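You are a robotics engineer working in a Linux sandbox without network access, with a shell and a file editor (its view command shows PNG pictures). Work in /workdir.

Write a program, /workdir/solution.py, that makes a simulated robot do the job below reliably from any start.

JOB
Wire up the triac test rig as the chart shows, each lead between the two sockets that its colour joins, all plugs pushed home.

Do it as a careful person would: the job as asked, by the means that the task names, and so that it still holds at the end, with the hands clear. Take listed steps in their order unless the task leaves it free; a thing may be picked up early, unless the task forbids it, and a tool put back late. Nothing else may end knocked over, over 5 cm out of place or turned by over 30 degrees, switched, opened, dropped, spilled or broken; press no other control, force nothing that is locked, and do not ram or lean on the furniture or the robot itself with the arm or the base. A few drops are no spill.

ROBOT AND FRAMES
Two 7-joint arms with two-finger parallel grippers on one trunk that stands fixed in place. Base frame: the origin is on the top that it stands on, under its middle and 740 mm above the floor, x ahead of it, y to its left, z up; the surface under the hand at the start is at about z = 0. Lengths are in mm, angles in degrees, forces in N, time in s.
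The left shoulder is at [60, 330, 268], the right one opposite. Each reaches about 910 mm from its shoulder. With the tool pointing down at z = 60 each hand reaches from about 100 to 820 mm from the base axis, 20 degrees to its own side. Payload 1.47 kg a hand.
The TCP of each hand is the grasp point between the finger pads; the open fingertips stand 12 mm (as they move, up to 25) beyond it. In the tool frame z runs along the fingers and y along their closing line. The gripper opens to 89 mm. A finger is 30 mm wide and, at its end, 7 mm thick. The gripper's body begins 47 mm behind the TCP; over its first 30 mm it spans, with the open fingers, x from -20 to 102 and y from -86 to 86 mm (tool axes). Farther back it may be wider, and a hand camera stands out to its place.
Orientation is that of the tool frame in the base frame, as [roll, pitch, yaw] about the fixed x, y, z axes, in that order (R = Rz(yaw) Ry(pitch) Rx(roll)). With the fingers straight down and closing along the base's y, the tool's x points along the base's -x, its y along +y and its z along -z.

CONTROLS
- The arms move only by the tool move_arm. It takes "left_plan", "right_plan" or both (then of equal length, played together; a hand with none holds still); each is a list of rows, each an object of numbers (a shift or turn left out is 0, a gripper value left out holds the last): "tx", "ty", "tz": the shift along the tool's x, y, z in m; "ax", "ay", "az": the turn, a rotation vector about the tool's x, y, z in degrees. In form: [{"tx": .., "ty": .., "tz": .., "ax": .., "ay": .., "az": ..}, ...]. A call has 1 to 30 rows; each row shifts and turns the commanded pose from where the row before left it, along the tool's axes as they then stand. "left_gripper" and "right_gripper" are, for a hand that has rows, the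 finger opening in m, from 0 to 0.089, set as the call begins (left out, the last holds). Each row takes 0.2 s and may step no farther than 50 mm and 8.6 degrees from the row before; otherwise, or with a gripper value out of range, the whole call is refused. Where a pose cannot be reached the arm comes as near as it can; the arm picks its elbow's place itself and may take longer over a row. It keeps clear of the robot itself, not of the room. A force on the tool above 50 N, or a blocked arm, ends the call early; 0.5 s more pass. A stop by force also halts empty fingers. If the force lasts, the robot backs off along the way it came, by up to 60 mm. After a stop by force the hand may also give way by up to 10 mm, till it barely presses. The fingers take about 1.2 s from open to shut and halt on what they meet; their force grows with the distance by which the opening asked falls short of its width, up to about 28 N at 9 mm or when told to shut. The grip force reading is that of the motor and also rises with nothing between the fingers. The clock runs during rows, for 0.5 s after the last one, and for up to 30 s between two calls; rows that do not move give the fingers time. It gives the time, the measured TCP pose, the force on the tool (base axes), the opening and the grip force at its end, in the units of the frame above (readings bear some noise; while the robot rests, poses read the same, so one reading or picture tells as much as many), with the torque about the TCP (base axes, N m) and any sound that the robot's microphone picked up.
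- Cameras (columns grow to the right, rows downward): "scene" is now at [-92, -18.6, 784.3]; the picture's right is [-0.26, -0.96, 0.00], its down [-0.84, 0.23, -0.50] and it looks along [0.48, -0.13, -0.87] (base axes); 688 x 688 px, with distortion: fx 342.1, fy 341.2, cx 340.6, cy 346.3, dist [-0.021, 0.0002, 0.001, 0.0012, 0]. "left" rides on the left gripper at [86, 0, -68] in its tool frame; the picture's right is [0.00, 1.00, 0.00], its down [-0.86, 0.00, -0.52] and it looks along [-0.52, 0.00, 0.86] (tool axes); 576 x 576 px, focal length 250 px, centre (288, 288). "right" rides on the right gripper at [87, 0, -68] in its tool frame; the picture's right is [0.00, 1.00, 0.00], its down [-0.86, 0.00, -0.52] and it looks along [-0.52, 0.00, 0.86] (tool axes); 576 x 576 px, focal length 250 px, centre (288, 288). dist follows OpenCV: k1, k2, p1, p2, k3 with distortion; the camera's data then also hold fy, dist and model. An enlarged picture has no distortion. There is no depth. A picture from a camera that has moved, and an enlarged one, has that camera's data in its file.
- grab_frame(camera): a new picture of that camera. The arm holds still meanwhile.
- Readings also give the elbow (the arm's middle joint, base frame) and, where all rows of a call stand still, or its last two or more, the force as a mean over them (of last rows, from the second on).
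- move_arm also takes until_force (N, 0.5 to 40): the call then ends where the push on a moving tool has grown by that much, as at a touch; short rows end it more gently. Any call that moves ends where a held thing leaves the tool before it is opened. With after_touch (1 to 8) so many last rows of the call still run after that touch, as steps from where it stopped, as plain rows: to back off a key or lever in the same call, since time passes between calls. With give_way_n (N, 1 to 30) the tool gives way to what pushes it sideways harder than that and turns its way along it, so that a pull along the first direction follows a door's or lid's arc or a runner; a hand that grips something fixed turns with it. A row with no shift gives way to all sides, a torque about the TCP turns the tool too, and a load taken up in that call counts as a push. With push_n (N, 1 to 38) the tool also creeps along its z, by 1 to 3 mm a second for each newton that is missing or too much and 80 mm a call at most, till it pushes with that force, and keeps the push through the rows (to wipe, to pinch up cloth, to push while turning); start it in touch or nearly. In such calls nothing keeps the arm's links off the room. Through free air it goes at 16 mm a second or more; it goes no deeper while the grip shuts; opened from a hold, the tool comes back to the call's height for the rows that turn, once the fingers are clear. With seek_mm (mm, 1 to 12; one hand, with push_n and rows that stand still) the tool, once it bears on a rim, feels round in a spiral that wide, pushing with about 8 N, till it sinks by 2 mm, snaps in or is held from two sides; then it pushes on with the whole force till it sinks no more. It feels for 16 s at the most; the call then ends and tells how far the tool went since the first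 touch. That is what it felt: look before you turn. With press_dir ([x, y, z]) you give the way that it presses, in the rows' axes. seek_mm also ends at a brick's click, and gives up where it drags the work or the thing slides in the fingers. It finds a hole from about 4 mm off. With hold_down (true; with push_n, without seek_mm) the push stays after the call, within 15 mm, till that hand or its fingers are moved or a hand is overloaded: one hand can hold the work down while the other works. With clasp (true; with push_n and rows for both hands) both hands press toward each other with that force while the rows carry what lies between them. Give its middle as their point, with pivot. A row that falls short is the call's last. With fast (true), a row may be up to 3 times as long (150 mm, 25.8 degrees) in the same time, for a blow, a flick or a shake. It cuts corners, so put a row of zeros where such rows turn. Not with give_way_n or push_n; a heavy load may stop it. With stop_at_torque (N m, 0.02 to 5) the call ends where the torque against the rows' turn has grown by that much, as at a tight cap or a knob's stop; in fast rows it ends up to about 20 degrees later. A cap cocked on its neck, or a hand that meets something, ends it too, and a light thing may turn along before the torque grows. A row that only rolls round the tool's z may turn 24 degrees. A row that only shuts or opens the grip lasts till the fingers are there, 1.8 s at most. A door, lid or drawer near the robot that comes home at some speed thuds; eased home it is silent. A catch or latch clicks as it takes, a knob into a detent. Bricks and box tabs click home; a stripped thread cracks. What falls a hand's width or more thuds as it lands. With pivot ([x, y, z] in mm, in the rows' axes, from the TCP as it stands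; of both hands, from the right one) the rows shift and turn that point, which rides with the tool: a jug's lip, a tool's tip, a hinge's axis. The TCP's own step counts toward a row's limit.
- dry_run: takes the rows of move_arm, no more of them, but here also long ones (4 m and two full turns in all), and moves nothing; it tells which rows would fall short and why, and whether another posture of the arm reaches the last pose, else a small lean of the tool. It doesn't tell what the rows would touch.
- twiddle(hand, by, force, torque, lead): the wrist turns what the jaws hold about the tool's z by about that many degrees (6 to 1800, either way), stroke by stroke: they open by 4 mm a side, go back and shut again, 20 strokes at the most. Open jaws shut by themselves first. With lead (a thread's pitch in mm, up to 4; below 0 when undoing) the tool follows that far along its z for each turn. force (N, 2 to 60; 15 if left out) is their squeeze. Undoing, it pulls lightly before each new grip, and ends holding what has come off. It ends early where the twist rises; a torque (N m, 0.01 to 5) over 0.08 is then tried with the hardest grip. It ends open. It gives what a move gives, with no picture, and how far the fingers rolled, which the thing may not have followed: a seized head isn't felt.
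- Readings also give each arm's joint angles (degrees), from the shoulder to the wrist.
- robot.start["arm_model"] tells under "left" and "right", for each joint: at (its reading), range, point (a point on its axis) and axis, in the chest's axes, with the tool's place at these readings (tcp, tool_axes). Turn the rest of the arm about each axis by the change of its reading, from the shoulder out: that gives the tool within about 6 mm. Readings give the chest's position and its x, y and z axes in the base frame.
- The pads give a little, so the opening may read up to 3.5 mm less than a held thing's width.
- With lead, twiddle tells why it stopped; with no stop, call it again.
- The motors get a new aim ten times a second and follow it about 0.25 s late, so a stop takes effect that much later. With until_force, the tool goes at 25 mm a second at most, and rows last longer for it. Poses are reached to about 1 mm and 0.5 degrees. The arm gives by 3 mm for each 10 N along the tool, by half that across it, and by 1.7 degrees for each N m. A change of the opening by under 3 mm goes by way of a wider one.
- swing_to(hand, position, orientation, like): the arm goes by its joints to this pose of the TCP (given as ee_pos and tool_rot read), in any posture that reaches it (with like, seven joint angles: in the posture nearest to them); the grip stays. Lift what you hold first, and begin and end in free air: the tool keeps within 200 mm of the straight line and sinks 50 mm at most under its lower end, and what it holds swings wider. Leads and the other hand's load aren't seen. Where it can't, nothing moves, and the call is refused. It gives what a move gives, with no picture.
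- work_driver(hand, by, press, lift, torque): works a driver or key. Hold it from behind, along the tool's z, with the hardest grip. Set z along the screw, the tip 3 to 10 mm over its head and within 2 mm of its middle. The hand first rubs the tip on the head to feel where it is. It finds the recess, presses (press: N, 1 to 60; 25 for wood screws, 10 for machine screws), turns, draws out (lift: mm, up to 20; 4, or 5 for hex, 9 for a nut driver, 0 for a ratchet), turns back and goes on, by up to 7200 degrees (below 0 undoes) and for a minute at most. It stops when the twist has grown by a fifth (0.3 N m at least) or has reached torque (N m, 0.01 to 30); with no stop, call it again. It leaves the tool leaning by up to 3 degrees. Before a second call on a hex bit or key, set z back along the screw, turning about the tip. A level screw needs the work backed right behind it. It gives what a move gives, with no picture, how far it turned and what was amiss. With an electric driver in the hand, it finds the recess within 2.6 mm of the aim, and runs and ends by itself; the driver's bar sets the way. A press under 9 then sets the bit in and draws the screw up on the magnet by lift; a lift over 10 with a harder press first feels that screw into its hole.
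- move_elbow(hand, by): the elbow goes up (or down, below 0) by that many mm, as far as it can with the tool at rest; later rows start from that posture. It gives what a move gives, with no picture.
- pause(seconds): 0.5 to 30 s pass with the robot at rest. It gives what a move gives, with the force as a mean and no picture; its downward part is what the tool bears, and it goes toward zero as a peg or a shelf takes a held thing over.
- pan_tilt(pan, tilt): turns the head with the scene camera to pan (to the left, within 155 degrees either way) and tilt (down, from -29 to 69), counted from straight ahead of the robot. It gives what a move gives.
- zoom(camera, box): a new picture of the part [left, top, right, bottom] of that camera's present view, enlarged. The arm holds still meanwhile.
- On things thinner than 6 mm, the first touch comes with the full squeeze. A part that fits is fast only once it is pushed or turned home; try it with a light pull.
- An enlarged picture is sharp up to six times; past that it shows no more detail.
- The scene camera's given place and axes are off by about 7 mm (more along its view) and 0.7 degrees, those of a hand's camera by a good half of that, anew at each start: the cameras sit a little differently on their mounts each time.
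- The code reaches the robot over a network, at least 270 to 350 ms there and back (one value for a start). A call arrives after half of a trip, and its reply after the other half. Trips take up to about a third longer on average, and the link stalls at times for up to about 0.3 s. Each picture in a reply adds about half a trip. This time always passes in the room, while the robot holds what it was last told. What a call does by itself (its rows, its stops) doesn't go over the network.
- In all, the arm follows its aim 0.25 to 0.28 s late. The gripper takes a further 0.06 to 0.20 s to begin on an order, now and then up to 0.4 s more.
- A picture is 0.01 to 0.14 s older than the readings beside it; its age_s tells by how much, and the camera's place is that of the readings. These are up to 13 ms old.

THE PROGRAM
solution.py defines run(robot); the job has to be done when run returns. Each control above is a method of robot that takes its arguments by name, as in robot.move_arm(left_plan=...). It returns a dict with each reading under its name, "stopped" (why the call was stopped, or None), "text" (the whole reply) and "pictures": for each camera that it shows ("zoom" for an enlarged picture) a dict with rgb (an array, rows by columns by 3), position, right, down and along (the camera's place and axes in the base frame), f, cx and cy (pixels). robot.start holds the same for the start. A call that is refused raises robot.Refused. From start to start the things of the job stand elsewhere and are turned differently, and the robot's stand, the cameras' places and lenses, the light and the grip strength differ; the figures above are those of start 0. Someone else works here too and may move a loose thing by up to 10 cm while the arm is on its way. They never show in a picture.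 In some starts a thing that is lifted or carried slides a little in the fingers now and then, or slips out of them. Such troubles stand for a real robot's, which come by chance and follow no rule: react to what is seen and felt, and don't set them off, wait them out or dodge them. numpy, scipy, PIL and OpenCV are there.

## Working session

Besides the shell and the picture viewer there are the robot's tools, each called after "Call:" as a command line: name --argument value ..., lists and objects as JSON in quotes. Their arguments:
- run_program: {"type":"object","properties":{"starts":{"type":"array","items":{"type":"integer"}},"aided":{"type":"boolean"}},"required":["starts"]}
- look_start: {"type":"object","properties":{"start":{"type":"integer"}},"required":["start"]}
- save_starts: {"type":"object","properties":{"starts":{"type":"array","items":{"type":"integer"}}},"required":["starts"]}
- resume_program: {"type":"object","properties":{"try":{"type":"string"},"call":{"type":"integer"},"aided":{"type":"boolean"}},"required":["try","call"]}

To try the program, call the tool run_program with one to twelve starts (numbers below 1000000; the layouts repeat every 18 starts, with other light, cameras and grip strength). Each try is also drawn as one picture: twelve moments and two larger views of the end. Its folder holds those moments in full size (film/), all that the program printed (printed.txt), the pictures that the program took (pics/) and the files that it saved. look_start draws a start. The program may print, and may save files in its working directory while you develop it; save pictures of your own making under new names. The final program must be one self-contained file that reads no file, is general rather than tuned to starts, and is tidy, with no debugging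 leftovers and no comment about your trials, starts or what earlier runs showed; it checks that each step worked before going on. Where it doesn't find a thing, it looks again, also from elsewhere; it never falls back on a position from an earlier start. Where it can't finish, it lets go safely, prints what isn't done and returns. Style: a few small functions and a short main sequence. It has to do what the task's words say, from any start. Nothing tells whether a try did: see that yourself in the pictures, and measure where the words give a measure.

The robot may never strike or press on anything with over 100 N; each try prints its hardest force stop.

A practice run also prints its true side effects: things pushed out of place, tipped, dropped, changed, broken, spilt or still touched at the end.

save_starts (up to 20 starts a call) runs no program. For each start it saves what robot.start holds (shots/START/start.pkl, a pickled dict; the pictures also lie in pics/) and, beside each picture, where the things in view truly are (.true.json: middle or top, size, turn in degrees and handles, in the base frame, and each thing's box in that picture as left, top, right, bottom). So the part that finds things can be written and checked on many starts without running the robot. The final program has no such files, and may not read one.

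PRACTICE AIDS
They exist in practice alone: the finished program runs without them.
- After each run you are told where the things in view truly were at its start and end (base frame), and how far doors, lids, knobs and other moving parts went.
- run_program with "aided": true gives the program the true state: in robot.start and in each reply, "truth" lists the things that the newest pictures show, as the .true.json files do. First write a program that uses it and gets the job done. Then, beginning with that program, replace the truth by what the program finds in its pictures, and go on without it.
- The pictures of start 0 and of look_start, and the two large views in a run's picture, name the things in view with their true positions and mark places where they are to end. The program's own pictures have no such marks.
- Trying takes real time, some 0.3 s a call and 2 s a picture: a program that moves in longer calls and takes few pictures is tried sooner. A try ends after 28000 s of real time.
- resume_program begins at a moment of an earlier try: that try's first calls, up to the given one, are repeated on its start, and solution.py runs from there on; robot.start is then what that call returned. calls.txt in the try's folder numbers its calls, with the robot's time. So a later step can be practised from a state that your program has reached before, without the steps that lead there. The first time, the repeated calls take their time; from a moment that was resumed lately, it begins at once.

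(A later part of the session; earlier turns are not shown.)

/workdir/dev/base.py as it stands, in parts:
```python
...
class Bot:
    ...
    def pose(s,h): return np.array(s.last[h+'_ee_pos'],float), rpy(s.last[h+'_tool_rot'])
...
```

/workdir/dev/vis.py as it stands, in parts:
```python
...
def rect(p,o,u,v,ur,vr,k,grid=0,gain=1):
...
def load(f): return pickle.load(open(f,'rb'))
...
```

Call:
run_program --starts '[1,19]' --aided true

```text
start 1: the program ran to its end; ended at 40 s after 21 calls; force stops 0; side effects: rig green lead a is still touched; picture: runs/010_start1/film.png
truly, at the start (base frame, mm): black lead middle [358.0, 200.0, 3.0]; black plug middle [270.0, 246.0, 6.0], turned -106.0 degrees; black plug middle [259.0, 209.0, 6.0], turned -106.0 degrees; blue lead middle [455.0, 103.0, 3.0]; blue plug middle [359.0, 115.0, 6.0], turned -86.0 degrees; blue plug middle [362.0, 77.0, 6.0], turned -86.0 degrees; green lead middle [244.0, -112.0, 3.0]; green plug middle [174.0, -42.0, 6.0], turned -124.0 degrees; green plug middle [152.0, -74.0, 6.0], turned -124.0 degrees; red lead middle [357.0, -234.0, 3.0]; red plug middle [260.0, -254.0, 6.0], turned -67.0 degrees; red plug middle [274.0, -289.0, 6.0], turned -67.0 degrees; yellow lead middle [253.0, -310.0, 3.0]; yellow plug middle [153.0, -292.0, 6.0], turned -69.0 degrees; yellow plug middle [167.0, -327.0, 6.0], turned -69.0 degrees; purple lead middle [363.0, -372.0, 3.0]
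truly, at the end (base frame, mm): black lead middle [358.0, 200.0, 3.0]; black plug middle [270.0, 246.0, 6.0], turned -106.0 degrees; black plug middle [259.0, 209.0, 6.0], turned -106.0 degrees; blue lead middle [455.0, 103.0, 3.0]; blue plug middle [359.0, 115.0, 6.0], turned -86.0 degrees; blue plug middle [362.0, 77.0, 6.0], turned -86.0 degrees; green lead middle [263.0, -96.0, 195.0]; green plug middle [208.0, -64.0, 325.0], turned -124.0 degrees; green plug middle [246.0, -106.0, 31.0], turned -29.0 degrees; red lead middle [357.0, -234.0, 3.0]; red plug middle [260.0, -254.0, 6.0], turned -67.0 degrees; red plug middle [274.0, -289.0, 6.0], turned -67.0 degrees; yellow lead middle [253.0, -310.0, 3.0]; yellow plug middle [153.0, -292.0, 6.0], turned -69.0 degrees; yellow plug middle [167.0, -327.0, 6.0], turned -69.0 degrees; purple lead middle [363.0, -372.0, 3.0]
.9  26.9] err [-0.05 -0.1  -0.6 ] 0.22 F [-0.9, -0.5, 0.2] open 25.7 q [52.6, 9.7, 19.0, 145.2, -6.9, 25.7, -136.5] t 5.0
grip 12.1 27.7 [0.6, -0.5, -0.1]
left at [165.5 -36.6  47. ] err [ 3.94 -2.99 -0.5 ] 0.69 F [7.1, -5.1, -3.2] open 12.1 q [52.5, 4.0, 21.0, 147.8, -3.0, 28.0, -137.5] t 8.8
[8.1, -6.2, -2.8]
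left at [144.4 -21.9  66.5] err [-0.58  0.53 -1.  ] 0.14 F [7.0, -4.6, -4.2] open 12.1 q [53.8, -2.8, 23.0, 150.7, 1.9, 32.0, -138.7] t 12.4
[7.4, -5.0, -4.0]
    {'name': 'green lead', 'centre': [225.0, -102.0, 12.0], 'corners': [[162.0, -34.0, 45.0], [273.0, -152.0, 2.0], [281.0, -143.0, 2.0], [162.0, -34.0, 45.0]], 'top_z': 45.0}
    {'name': 'green plug', 'centre': [140.0, -19.0, 46.0], 'yaw': -124.0, 'tilt': 90, 'foot_top_z': [40.0, 52.0]}
    {'name': 'green plug', 'centre': [152.0, -74.0, 6.0], 'yaw': -124.0, 'tilt': 90, 'foot_top_z': [0.0, 12.0]}
left at [126.4 -10.2 107.3] err [-2.    1.04 -0.2 ] 0.30 F [5.5, -4.6, -3.5] open 12.1 q [56.3, -12.8, 23.2, 151.4, 7.7, 41.0, -140.9] t 17.1
[5.0, -5.4, -3.7]
left at [126.1 -10.6 158.1] err [-2.3   0.64  0.6 ] 0.51 F [0.0, -0.3, -0.2] open 12.1 q [57.0, -19.3, 21.5, 147.3, 8.9, 51.6, -142.3] t 21.4
[-0.8, -0.1, 0.5]
    {'name': 'green lead', 'centre': [190.0, -78.0, 49.0], 'corners': [[127.0, -129.0, 6.0], [231.0, -105.0, 11.0], [220.0, -64.0, 31.0], [142.0, -21.0, 137.0]], 'top_z': 137.0}
    {'name': 'green plug', 'centre': [122.0, -8.0, 137.0], 'yaw': -124.0, 'tilt': 90, 'foot_top_z': [131.0, 143.0]}
    {'name': 'green plug', 'centre': [104.0, -135.0, 6.0], 'yaw': -75.0, 'tilt': 90, 'foot_top_z': [0.0, 12.0]}
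left at [145.7 -22.4 207.9] err [0.72 0.03 0.4 ] 0.24 F [-0.3, 0.6, -0.5] open 12.1 q [55.8, -20.7, 19.1, 139.9, 7.5, 59.9, -144.1] t 26.5
[0.0, -0.8, -0.7]
left at [180.  -44.4 268.2] err [1.85 0.4  0.7 ] 0.17 F [0.1, 0.8, -0.2] open 12.1 q [53.6, -16.8, 16.7, 126.8, 5.0, 69.4, -146.2] t 31.7
[0.2, 0.5, -0.1]
left at [212.1 -66.6 346.1] err [ 0.79  0.56 -1.4 ] 0.47 F [0.6, 0.8, -0.6] open 12.1 q [51.9, -10.7, 15.2, 108.6, 3.1, 81.9, -147.3] t 37.5
[-0.2, 0.1, 0.3]
    {'name': 'green lead', 'centre': [263.0, -96.0, 195.0], 'corners': [[228.0, -77.0, 325.0], [287.0, -103.0, 155.0], [287.0, -97.0, 166.0], [228.0, -77.0, 325.0]], 'top_z': 325.0}
    {'name': 'green plug', 'centre': [208.0, -64.0, 325.0], 'yaw': -124.0, 'tilt': 90, 'foot_top_z': [319.0, 332.0]}
    {'name': 'green plug', 'centre': [246.0, -106.0, 31.0], 'yaw': -29.0, 'tilt': 8, 'foot_top_z': [5.0, 58.0]}
1797870111.2318172

start 19: the program ran to its end; ended at 39 s after 21 calls; force stops 0; side effects: rig green lead a is still touched; picture: runs/010_start19/film.png
truly, at the start (base frame, mm): black lead middle [358.0, 200.0, 3.0]; black plug middle [270.0, 246.0, 6.0], turned -106.0 degrees; black plug middle [259.0, 209.0, 6.0], turned -106.0 degrees; blue lead middle [455.0, 103.0, 3.0]; blue plug middle [359.0, 115.0, 6.0], turned -86.0 degrees; blue plug middle [362.0, 77.0, 6.0], turned -86.0 degrees; green lead middle [244.0, -112.0, 3.0]; green plug middle [174.0, -42.0, 6.0], turned -124.0 degrees; green plug middle [152.0, -74.0, 6.0], turned -124.0 degrees; red lead middle [357.0, -234.0, 3.0]; red plug middle [260.0, -254.0, 6.0], turned -67.0 degrees; red plug middle [274.0, -289.0, 6.0], turned -67.0 degrees; yellow lead middle [253.0, -310.0, 3.0]; yellow plug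 middle [153.0, -292.0, 6.0], turned -69.0 degrees; purple lead middle [363.0, -372.0, 3.0]; purple plug middle [265.0, -391.0, 6.0], turned -69.0 degrees
truly, at the end (base frame, mm): black lead middle [358.0, 200.0, 3.0]; black plug middle [270.0, 246.0, 6.0], turned -106.0 degrees; black plug middle [259.0, 209.0, 6.0], turned -106.0 degrees; blue lead middle [455.0, 103.0, 3.0]; blue plug middle [359.0, 115.0, 6.0], turned -86.0 degrees; blue plug middle [362.0, 77.0, 6.0], turned -86.0 degrees; green lead middle [262.0, -99.0, 195.0]; green plug middle [206.0, -66.0, 324.0], turned -124.0 degrees; green plug middle [246.0, -112.0, 30.0], turned -25.0 degrees; red lead middle [357.0, -234.0, 3.0]; red plug middle [260.0, -254.0, 6.0], turned -67.0 degrees; red plug middle [274.0, -289.0, 6.0], turned -67.0 degrees; yellow lead middle [253.0, -310.0, 3.0]; yellow plug middle [153.0, -292.0, 6.0], turned -69.0 degrees; yellow plug middle [167.0, -327.0, 6.0], turned -69.0 degrees; purple lead middle [363.0, -372.0, 3.0]
] err [ 0.95  1.1  -0.4 ] 0.14 F [0.1, 0.6, 1.2] open 25.5 q [47.2, 10.1, 23.9, 145.0, -9.2, 26.3, -134.9] t 5.0
grip 12.1 25.9 [-0.2, -0.9, -0.5]
left at [165.6 -37.4  47.7] err [ 4.04 -3.79  0.2 ] 0.75 F [8.0, -4.4, -3.0] open 12.1 q [47.0, 4.1, 26.5, 147.6, -4.4, 28.1, -136.3] t 8.6
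[8.3, -4.9, -3.3]
left at [144.1 -21.5  68.6] err [-0.88  0.93  1.1 ] 0.22 F [5.7, -4.4, -3.6] open 12.1 q [48.4, -3.5, 28.4, 150.8, 3.4, 32.2, -140.2] t 12.3
[6.0, -4.7, -2.7]
    {'name': 'green lead', 'centre': [224.0, -101.0, 12.0], 'corners': [[161.0, -33.0, 46.0], [273.0, -152.0, 2.0], [280.0, -142.0, 2.0], [161.0, -33.0, 46.0]], 'top_z': 46.0}
    {'name': 'green plug', 'centre': [139.0, -18.0, 48.0], 'yaw': -124.0, 'tilt': 90, 'foot_top_z': [42.0, 54.0]}
    {'name': 'green plug', 'centre': [152.0, -74.0, 6.0], 'yaw': -124.0, 'tilt': 90, 'foot_top_z': [0.0, 12.0]}
left at [126.6 -10.1 105.4] err [-1.8   1.14 -2.1 ] 0.17 F [4.7, -3.7, -4.6] open 12.1 q [51.2, -13.1, 28.4, 151.6, 9.5, 40.6, -142.4] t 16.8
[4.3, -4.6, -4.0]
left at [127.4  -9.9 159.1] err [-1.    1.34  1.6 ] 0.41 F [-0.6, 0.9, -0.3] open 12.1 q [52.3, -20.3, 25.9, 147.3, 11.1, 52.0, -144.3] t 21.1
[0.8, 0.4, -0.3]
    {'name': 'green lead', 'centre': [192.0, -91.0, 49.0], 'corners': [[143.0, -20.0, 137.0], [147.0, -179.0, 6.0], [229.0, -117.0, 13.0], [208.0, -64.0, 46.0]], 'top_z': 137.0}
    {'name': 'green plug', 'centre': [123.0, -7.0, 137.0], 'yaw': -124.0, 'tilt': 90, 'foot_top_z': [131.0, 143.0]}
    {'name': 'green plug', 'centre': [129.0, -196.0, 6.0], 'yaw': -46.0, 'tilt': 90, 'foot_top_z': [0.0, 12.0]}
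left at [145.3 -22.1 206.3] err [ 0.32  0.33 -1.2 ] 0.30 F [-0.1, 0.4, -0.2] open 12.1 q [51.2, -21.1, 23.3, 139.9, 9.8, 60.0, -146.0] t 25.9
[-0.5, 0.4, -0.3]
left at [178.8 -44.4 269.6] err [0.65 0.4  2.1 ] 0.42 F [1.2, 0.1, -1.2] open 12.1 q [48.9, -17.7, 21.0, 126.9, 6.5, 69.5, -147.0] t 31.0
[-0.2, -0.2, -1.3]
left at [211.3 -68.7 345.4] err [-0.01 -1.54 -2.1 ] 0.41 F [-0.7, 0.2, -0.3] open 12.1 q [47.1, -10.8, 19.6, 108.5, 3.9, 81.8, -147.9] t 36.8
[1.0, -0.5, -0.9]
    {'name': 'green lead', 'centre': [262.0, -99.0, 195.0], 'corners': [[226.0, -79.0, 325.0], [286.0, -107.0, 154.0], [286.0, -100.0, 165.0], [226.0, -79.0, 325.0]], 'top_z': 325.0}
    {'name': 'green plug', 'centre': [206.0, -66.0, 324.0], 'yaw': -124.0, 'tilt': 90, 'foot_top_z': [318.0, 331.0]}
    {'name': 'green plug', 'centre': [246.0, -112.0, 30.0], 'yaw': -25.0, 'tilt': 7, 'foot_top_z': [3.0, 57.0]}
1797870111.4155345
```

```bash
cd /workdir
head -1 runs/010_start1/printed.txt runs/010_start19/printed.txt; python3 - <<'EOF'
from dev.vis import *
st=load('shots/1/start.pkl')['pictures']['scene']
P=[st]+[load(f'runs/010_start1/s{k}.pkl')[0] for k in(1,3,6)]
cv2.imwrite('/tmp/a.png',np.hstack([rect(p,[0,0,48],[0,-1,0],[-1,0,0],(-80,220),(-480,-80),1.5,50) for p in P]))
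EOF
```

```text
==> runs/010_start1/printed.txt <==
1797870025.3486297

==> runs/010_start19/printed.txt <==
1797870026.1891418
```

View /tmp/a.png

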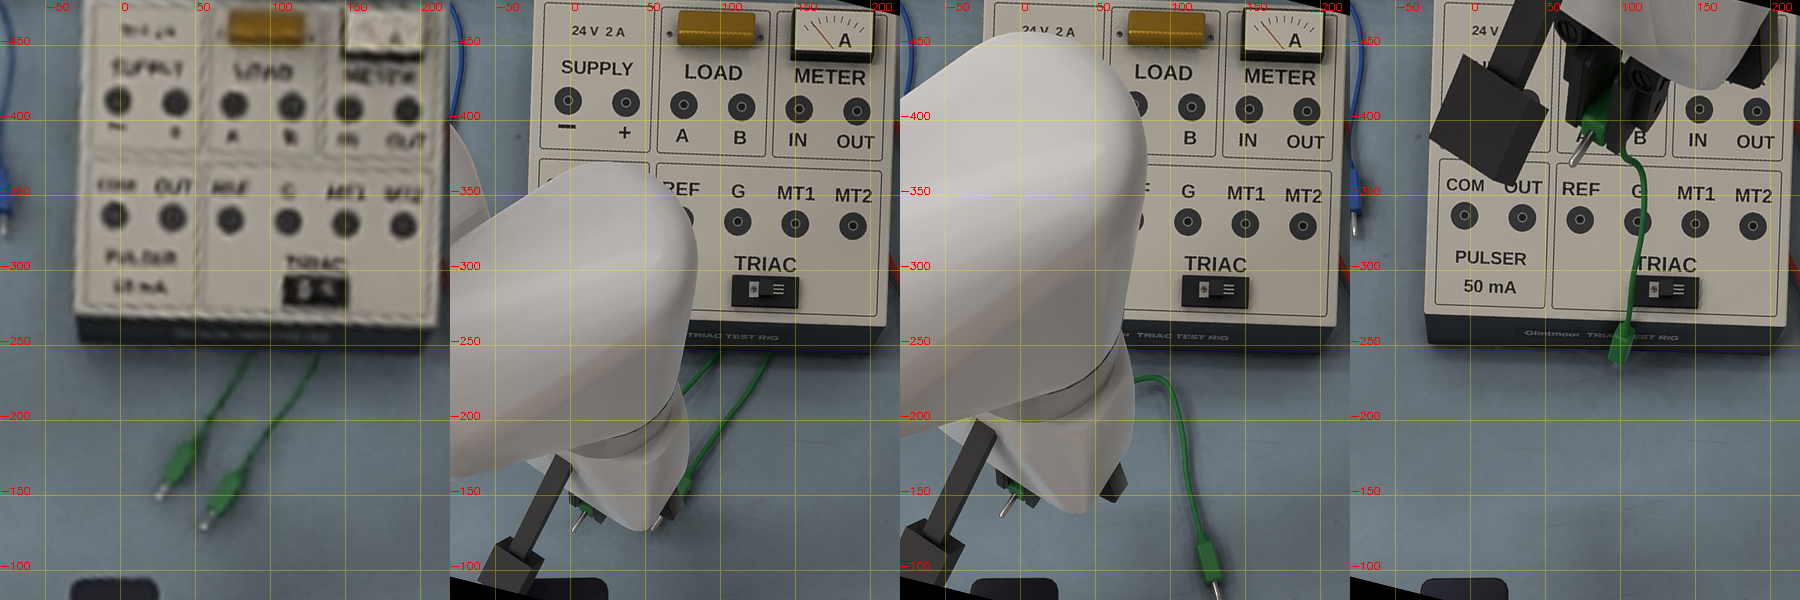

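```bash
cd /workdir
python3 - <<'EOF'
from dev.vis import *
l=np.arctan2(193,265)
ims=[]
a=np.radians(-3); f=np.array([np.cos(a),np.sin(a),0]); r=np.array([np.sin(a),-np.cos(a),0])
for c in('left','right','scene'):
    p=load('shots/15/start.pkl')['pictures'][c]
    ims.append(rect(p,np.array([600,-247,0])-96.5*f,r,-(np.sin(l)*f+np.cos(l)*np.array([0,0,1])),(-240,240),(-360,20),1.3,20))
p=load('runs/003_start0/scz.pkl')[0]
a=np.radians(3.5); f=np.array([np.cos(a),np.sin(a),0]); r=np.array([np.sin(a),-np.cos(a),0])
ims.append(rect(p,np.array([535,-255,0]),r,-(np.sin(l)*f+np.cos(l)*np.array([0,0,1])),(-240,240),(-360,20),1.3,20))
cv2.imwrite('/tmp/a.png',np.vstack([np.hstack(ims[:2]),np.hstack(ims[2:])]))
EOF
```

```text
(no output)
```

View /tmp/a.png

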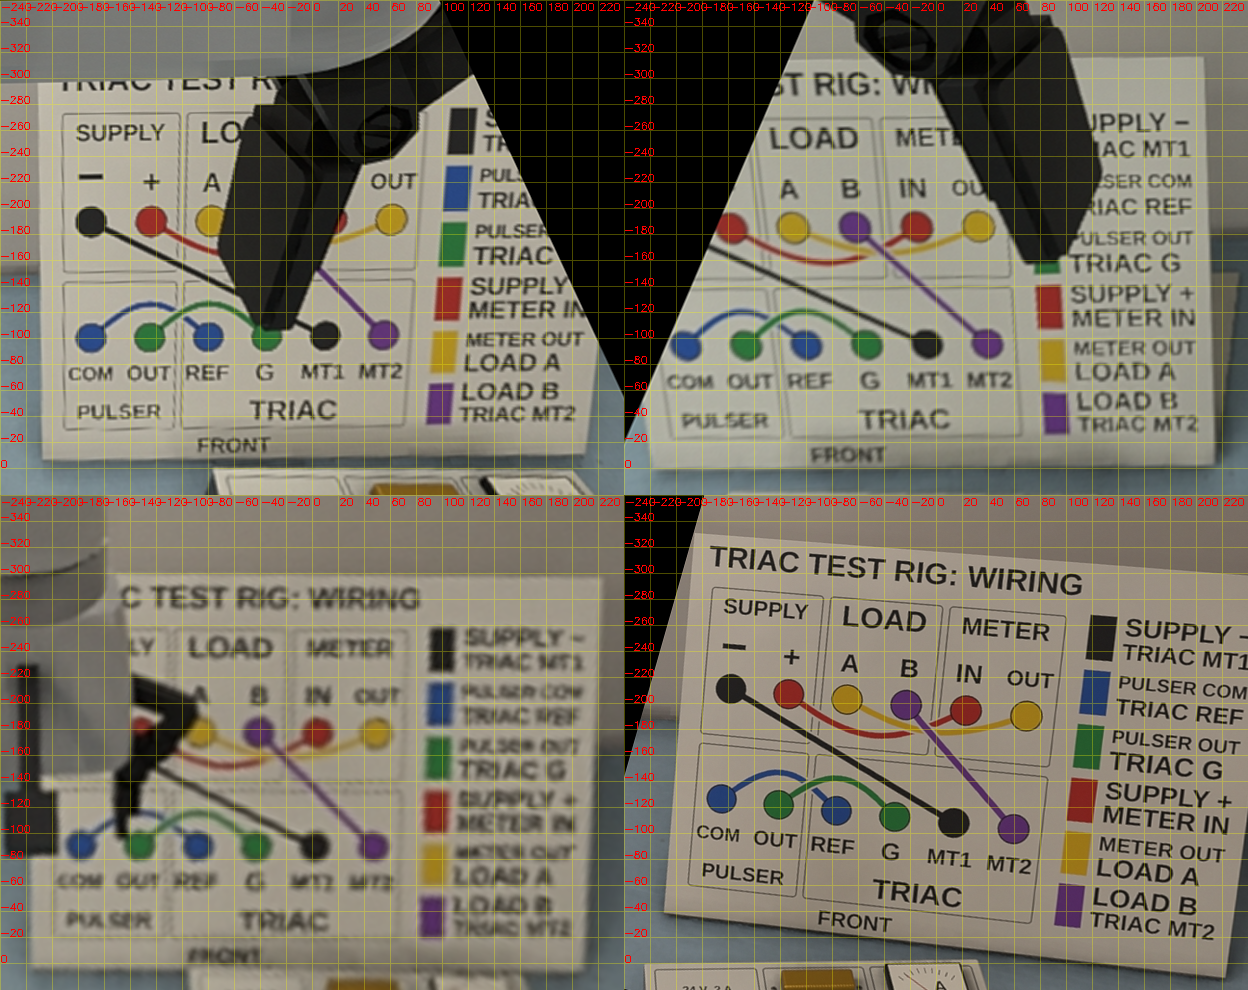

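```bash
cd /workdir; ls; ls dev runs; cat dev/base.py; cat dev/vis.py; cat dev/mont.py
```

```text
dev
pics
runs
shots
solution.py
start0
dev:
base.py
e1.py
e2.py
e3.py
e4.py
e5.py
e6.py
e7.py
kin.py
mont.py
vis.py

runs:
002_start1
003_start0
004_start1
005_start1
006_start0
007_start0
008_start0
009_start0
010_start1
010_start19
import numpy as np, cv2, pickle, time
from scipy.spatial.transform import Rotation as Rot
np.set_printoptions(precision=2, suppress=True, linewidth=160)
def unit(v):
    v=np.asarray(v,float); return v/np.linalg.norm(v)
def rpy(a): return Rot.from_euler('xyz',a,degrees=True).as_matrix()
def torpy(R): return Rot.from_matrix(R).as_euler('xyz',degrees=True)
def rot(axis,deg): return Rot.from_rotvec(unit(axis)*np.radians(deg)).as_matrix()
DOWN=np.diag([-1.,1,-1])
class Bot:
    def __init__(s,robot): s.r=robot; s.last=robot.start; s.cams=robot.start.get("pictures",{})
    def pose(s,h): return np.array(s.last[h+'_ee_pos'],float), rpy(s.last[h+'_tool_rot'])
    def rows(s,h,way,step=40,turn=8):
        p,R=s.pose(h); out=[]
        for q,S in way:
            q=np.asarray(q,float)
            rv=Rot.from_matrix(R.T@S).as_rotvec()
            n=max(1,int(np.ceil(max(np.linalg.norm(q-p)/step,np.degrees(np.linalg.norm(rv))/turn))))
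            d=(q-p)/n; dR=Rot.from_rotvec(rv/n).as_matrix()
            for i in range(n):
                t=R.T@d/1000; a=np.degrees(rv/n)
                out.append(dict(tx=t[0],ty=t[1],tz=t[2],ax=a[0],ay=a[1],az=a[2])); R=R@dR
            p=q;R=S
        return [{k:float(v) for k,v in r.items()} for r in out]
    def call(s,name,**kw):
        t=time.time()
        r=getattr(s.r,name)(**kw)
        if 'left_ee_pos' in r: s.last=r
        return r
    def go(s,h,way,grip=None,step=40,turn=8,**kw):
        rows=s.rows(h,way,step,turn)
        if grip is not None: kw[h+'_gripper']=grip/1000
        for i in range(0,len(rows),30):
            r=s.call('move_arm',**{h+'_plan':rows[i:i+30]},**kw)
            if r['stopped']: print('STOP',r['stopped']); break
        p,R=s.pose(h)
        print(h,'at',p,'err',p-way[-1][0],'%.2f'%np.degrees(Rot.from_matrix(R.T@way[-1][1]).magnitude()),'F',r[h+'_wrist_force'],'open',r[h+'_opening'],'q',r[h+'_joint angles'],'t',r['time_s'])
        return r
    def grip(s,h,w,n=1):
        r=s.call('move_arm',**{h+'_plan':[{}]*n,h+'_gripper':w/1000}); print('grip',r[h+'_opening'],r[h+'_gripper_force'],r[h+'_wrist_force']); return r
    def snap(s,cam,name,box=None):
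        r=s.call('grab_frame',camera=cam) if box is None else s.call('zoom',camera=cam,box=box)
        p=r['pictures'][cam if box is None else 'zoom']
        cv2.imwrite(name+'.png',p['rgb'][...,::-1])
        pickle.dump((p,{k:v for k,v in s.last.items() if k!='pictures'}),open(name+'.pkl','wb'))
        return p
CAM=np.array([86.,0,-68])
def campose(c,yaw=0,lean=0):
    R=rot([0,0,1],yaw)@rot([0,1,0],31+lean)@DOWN
    return np.asarray(c,float)-R@CAM,R
Z=np.array([0,0,1.])
def grasp_R(p,alpha):
    a=np.radians(alpha); z=np.cos(a)*p-np.sin(a)*Z; x=np.sin(a)*p+np.cos(a)*Z
    return np.array([x,np.cross(z,x),z]).T
def look_at(c,target,up):
    a=unit(np.array(target,float)-c); d=np.array(up,float); d=unit(d-a*(d@a)); r=np.cross(d,a)
    Rc=np.array([r,d,a]).T
    Tc=np.array([[0,1,0],[-.8567,0,-.5157],[-.5157,0,.8567]]).T
    R=Rc@Tc.T
    return np.array(c,float)-R@CAM,R
def truth(b,name):
    for t in b.last.get('truth',[]):
        if name in t['name']: print('   ',{k:v for k,v in t.items() if k not in('box','size')})
def zoomat(b,cam,name,X,half):
    p=b.cams[cam] if cam=='scene' else None
    if p is None:
        o,R=b.pose(cam); Tc=np.array([[0,1,0],[-.8567,0,-.5157],[-.5157,0,.8567]])@R.T
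        p=dict(position=o+R@CAM,right=Tc[0],down=Tc[1],along=Tc[2],f=250,cx=288,cy=288)
    d=np.array(X,float)-p['position']; u=p['f']*(d@p['right'])/(d@p['along'])+p['cx']; v=p['f']*(d@p['down'])/(d@p['along'])+p['cy']
    n=688 if cam=='scene' else 576
    u=min(max(u,half),n-half); v=min(max(v,half),n-half)
    return b.snap(cam,name,[int(u-half),int(v-half),int(u+half),int(v+half)])
import numpy as np, cv2, pickle, json
from scipy.spatial.transform import Rotation as Rot
np.set_printoptions(precision=2, suppress=True, linewidth=160)
def proj(p,X):
    d=np.asarray(X,float)-p['position']; z=d@np.array(p['along']); z=np.where(z>1,z,np.nan)
    x=d@np.array(p['right'])/z; y=d@np.array(p['down'])/z
    if 'dist' in p:
        k1,k2,p1,p2,k3=p['dist']; r=x*x+y*y; g=1+k1*r+k2*r*r
        x,y=x*g+2*p1*x*y+p2*(r+2*x*x),y*g+p1*(r+2*y*y)+2*p2*x*y
    return np.stack([p['f']*x+p['cx'],p.get('fy',p['f'])*y+p['cy']],-1)
def rect(p,o,u,v,ur,vr,k,grid=0,gain=1):
    a=np.arange(ur[0],ur[1],1/k); b=np.arange(vr[0],vr[1],1/k)
    X=np.array(o,float)+a[None,:,None]*np.array(u,float)+b[:,None,None]*np.array(v,float)
    m=np.nan_to_num(proj(p,X),nan=-10).astype(np.float32)-0.5
    im=cv2.remap(p['rgb'][...,::-1].copy(),m[...,0],m[...,1],cv2.INTER_CUBIC)
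    if gain!=1: im=(255*(im/255)**(1/gain)).astype(np.uint8)
    if grid:
        o2=im.copy()
        for g in np.arange(np.ceil(ur[0]/grid)*grid,ur[1],grid):
            x=int((g-ur[0])*k); cv2.line(o2,(x,0),(x,9999),(0,255,255),1); cv2.putText(im,'%d'%g,(x+1,10),0,0.35,(0,0,255)); cv2.putText(o2,'%d'%g,(x+1,10),0,0.35,(0,0,255))
        for g in np.arange(np.ceil(vr[0]/grid)*grid,vr[1],grid):
            y=int((g-vr[0])*k); cv2.line(o2,(0,y),(9999,y),(0,255,255),1); cv2.putText(im,'%d'%g,(0,y-1),0,0.35,(0,0,255)); cv2.putText(o2,'%d'%g,(0,y-1),0,0.35,(0,0,255))
        im=cv2.addWeighted(im,.7,o2,.3,0)
    return im
def load(f): return pickle.load(open(f,'rb'))
def pose(r,h): return np.array(r[h+'_ee_pos']),Rot.from_euler('xyz',r[h+'_tool_rot'],degrees=True).as_matrix()
import cv2,sys,numpy as np
# usage: mont.py out cols size files...
out,cols,size=sys.argv[1],int(sys.argv[2]),int(sys.argv[3])
ims=[]
for f in sys.argv[4:]:
    im=cv2.imread(f); h,w=im.shape[:2]; k=size/max(h,w)
    im=cv2.resize(im,(int(w*k),int(h*k)),interpolation=cv2.INTER_AREA if k<1 else cv2.INTER_CUBIC)
    c=np.zeros((size,size,3),np.uint8); c[:im.shape[0],:im.shape[1]]=im
    cv2.putText(c,f.split('/')[-1][:-4],(3,14),0,0.5,(0,255,255),1); ims.append(c)
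while len(ims)%cols: ims.append(np.zeros_like(ims[0]))
cv2.imwrite(out,np.vstack([np.hstack(ims[i:i+cols]) for i in range(0,len(ims),cols)]))
```

View /workdir/start0/pics/000_scene.png

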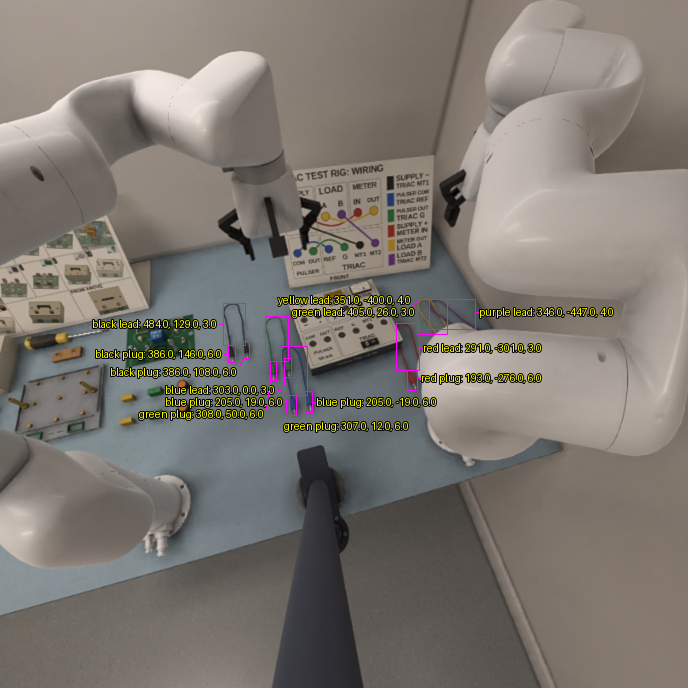

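```bash
cd /workdir; cat dev/kin.py; cat dev/e7.py; cat dev/e5.py; python -c "
import json
for s in range(18):
    seen={}
    for c in ['scene','left','right']:
        d=json.load(open(f'shots/{s}/pics/000_{c}.true.json'))
        if s==0 and c=='scene': print(type(d), d if not isinstance(d,list) else d[:3])
"
```

```text
import pickle,numpy as np
from scipy.spatial.transform import Rotation as Rot
np.set_printoptions(precision=2, suppress=True, linewidth=160)
def zero(m):
    P=np.array(m['point']);A=np.array(m['axis']);q=-np.radians(m['at'])
    R=np.eye(3);t=np.zeros(3);out=[]
    for i in range(7):
        p=R@P[i]+t;a=R@A[i];out.append((p,a))
        D=Rot.from_rotvec(a/np.linalg.norm(a)*q[i]).as_matrix(); R=D@R; t=D@(t-p)+p
    return out,R@m['tcp']+t,R@np.array(m['tool_axes']).T
for s in (0,5,9):
  st=pickle.load(open(f'shots/{s}/start.pkl','rb'))
  print(st['chest position'],st['chest axes'])
  for h in('left','right'):
    o,t,R=zero(st['arm_model'][h])
    print(h,[(list(np.round(p,1).tolist()),list(np.round(a,2).tolist())) for p,a in o],t,R.round(2).tolist())
def run(robot):
    b=Bot(robot)
    print(time.time())
    c=np.array([174,-42,6.]); p=rot(Z,146)@[1,0,0]
    R=grasp_R(-p,90)
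    print(torpy(R))
    R=rot(Z,-34)@DOWN
    T=c-p*5+Z*(25.5-6+2)
    b.go('left',[(T+[60,0,200],R),(T+Z*60,R)],grip=26)
    b.snap('left','a')
    b.go('left',[(T,R)],step=15)
    b.grip('left',0)
    for k,d in enumerate([Z*20+p*20,Z*40+p*40,Z*80+p*60,Z*130+p*60,Z*180+p*40,Z*240,Z*320-p*40]):
        r=b.go('left',[(T+d,R)],step=10,until_force=10)
        r=b.call('move_arm',left_plan=[{}]*3); print(r['left_wrist_force'])
        if k in(1,3,6): zoomat(b,'scene','s%d'%k,[260,-80,30],70); truth(b,'green')
    print(time.time())
def run(robot):
    b=Bot(robot)
    o,R=b.pose('left'); S=np.array([408.5,-55,45])
    def step(d,**kw):
        r=b.call('move_arm',left_plan=[dict(zip(('tx','ty','tz'),map(float,R.T@np.array(d)/1000))),{},{}],**kw)
        print(np.array(r['left_ee_pos'])-o,r['left_wrist_force'],r['left_opening'],r['stopped'],[l for l in r['text'].split('\n')[20:] if not l.startswith(('chest','head','left joints'))])
        return r
    for k in range(10):
        r=step([0,0,-2])
        if r['stopped'] or r['left_wrist_force'][2]>22: break
    zoomat(b,'left','b_in',S,48)
    truth(b,'black plug')
    for k in range(8):
        r=step([0,0,2])
    zoomat(b,'left','b_out',S,48)
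    truth(b,'black plug')
<class 'dict'> {'time_s': 0.0, 'things': [{'name': 'black lead', 'centre': [484.0, 129.0, 3.0], 'corners': [[410.0, 146.0, 6.0], [410.0, 108.0, 6.0], [543.0, 115.0, 2.0], [543.0, 146.0, 2.0]], 'top_z': 6.0, 'box': [223, 303, 245, 345]}, {'name': 'black plug', 'centre': [386.0, 146.0, 6.0], 'size': [12.0, 12.0, 52.0], 'yaw': -89.0, 'tilt': 90, 'foot_top_z': [0.0, 12.0], 'box': [228, 345, 235, 362]}, {'name': 'black plug', 'centre': [386.0, 108.0, 6.0], 'size': [12.0, 12.0, 52.0], 'yaw': -89.0, 'tilt': 90, 'foot_top_z': [0.0, 12.0], 'box': [243, 341, 249, 358]}, {'name': 'blue lead', 'centre': [303.0, 0.0, 3.0], 'corners': [[229.0, 19.0, 6.0], [229.0, -19.0, 6.0], [363.0, -11.0, 2.0], [363.0, 16.0, 2.0]], 'top_z': 6.0, 'box': [281, 346, 307, 395]}, {'name': 'blue plug', 'centre': [205.0, 19.0, 6.0], 'size': [12.0, 12.0, 52.0], 'yaw': -90.0, 'tilt': 90, 'foot_top_z': [0.0, 12.0], 'box': [289, 395, 296, 415]}, {'name': 'blue plug', 'centre': [205.0, -19.0, 6.0], 'size': [12.0, 12.0, 52.0], 'yaw': -90.0, 'tilt': 90, 'foot_top_z': [0.0, 12.0], 'box': [305, 391, 312, 412]}, {'name': 'green lead', 'centre': [405.0, 26.0, 3.0], 'corners': [[332.0, 49.0, 6.0], [331.0, 11.0, 7.0], [464.0, 8.0, 2.0], [465.0, 39.0, 2.0]], 'top_z': 7.0, 'box': [265, 316, 288, 361]}, {'name': 'green plug', 'centre': [308.0, 50.0, 6.0], 'size': [12.0, 12.0, 52.0], 'yaw': -93.0, 'tilt': 90, 'foot_top_z': [0.0, 12.0], 'box': [270, 361, 276, 380]}, {'name': 'green plug', 'centre': [307.0, 12.0, 6.0], 'size': [12.0, 12.0, 52.0], 'yaw': -93.0, 'tilt': 88, 'foot_top_z': [0.0, 13.0], 'box': [284, 358, 291, 377]}, {'name': 'red lead', 'centre': [291.0, -301.0, 3.0], 'corners': [[218.0, -314.0, 6.0], [351.0, -323.0, 2.0], [352.0, -294.0, 2.0], [217.0, -276.0, 6.0]], 'top_z': 6.0, 'box':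 [396, 323, 419, 370]}, {'name': 'red plug', 'centre': [193.0, -276.0, 6.0], 'size': [12.0, 12.0, 52.0], 'yaw': -89.0, 'tilt': 90, 'foot_top_z': [0.0, 12.0], 'box': [407, 370, 417, 390]}, {'name': 'red plug', 'centre': [194.0, -314.0, 6.0], 'size': [12.0, 12.0, 52.0], 'yaw': -89.0, 'tilt': 90, 'foot_top_z': [0.0, 12.0]}, {'name': 'yellow lead', 'centre': [351.0, -400.0, 4.0], 'corners': [[275.0, -390.0, 6.0], [281.0, -428.0, 6.0], [413.0, -408.0, 6.0], [407.0, -377.0, 3.0]], 'top_z': 6.0, 'box': [417, 299, 447, 334]}, {'name': 'yellow plug', 'centre': [251.0, -392.0, 6.0], 'size': [12.0, 12.0, 52.0], 'yaw': -85.0, 'tilt': 90, 'foot_top_z': [0.0, 12.0]}, {'name': 'yellow plug', 'centre': [258.0, -430.0, 6.0], 'size': [12.0, 12.0, 52.0], 'yaw': -84.0, 'tilt': 90, 'foot_top_z': [0.0, 12.0]}, {'name': 'purple lead', 'centre': [346.0, -447.0, 4.0], 'corners': [[274.0, -466.0, 6.0], [287.0, -494.0, 6.0], [407.0, -435.0, 2.0], [393.0, -406.0, 3.0]], 'top_z': 6.0, 'box': [429, 299, 475, 329]}]}
```

```bash
cd /workdir; cat > dev/layouts.py <<'E'
import json,numpy as np,cv2
COL=dict(black=(20,20,20),blue=(220,80,20),green=(30,160,30),red=(30,30,220),yellow=(0,200,230),purple=(180,40,150))
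ims=[]
for s in range(18):
    seen={}
    for c in ['scene','left','right']:
        for t in json.load(open(f'shots/{s}/pics/000_{c}.true.json'))['things']:
            seen[(t['name'],tuple(t['centre']))]=t
    im=np.full((400,560,3),255,np.uint8)
    P=lambda p:(int(200-p[1]*.5),int(380-p[0]*.5))
    for y in(330,-330): cv2.circle(im,P((60,y)),30,(150,150,150),-1)
    cv2.circle(im,P((0,0)),20,(90,90,90),-1)
    for (n,c),t in seen.items():
        w=n.split()
        if w[0] in COL and w[-1]=='plug':
            a=np.radians(t['yaw']+270); d=np.array([np.cos(a),np.sin(a)]); c=np.array(c[:2])
            cv2.line(im,P(c-d*26),P(c+d*10),COL[w[0]],5); cv2.line(im,P(c),P(c+d*26),(0,0,0),1)
        elif w[0] in COL and w[-1]=='lead':
            cv2.polylines(im,[np.array([P(q) for q in t['corners']])],True,COL[w[0]],1)
        elif 'size' in t and 'yaw' in t:
            a=np.radians(t['yaw']); u=np.array([np.cos(a),np.sin(a)]); v=np.array([-u[1],u[0]]); c=np.array(c[:2])
            cv2.polylines(im,[np.array([P(c+u*t['size'][0]/2*i+v*t['size'][1]/2*j) for i,j in((1,1),(1,-1),(-1,-1),(-1,1))])],True,(100,100,100),1)
            cv2.putText(im,n[:10],P(c),0,.3,(0,0,0))
    cv2.putText(im,str(s),(5,20),0,.7,(0,0,255)); cv2.rectangle(im,(0,0),(559,399),(0,0,0))
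    ims.append(im)
for k in range(2):
    cv2.imwrite(f'/tmp/lay{k}.png',np.vstack([np.hstack(ims[k*9+i*3:k*9+i*3+3]) for i in range(3)]))
E
python dev/layouts.py
```

```text
(no output)
```

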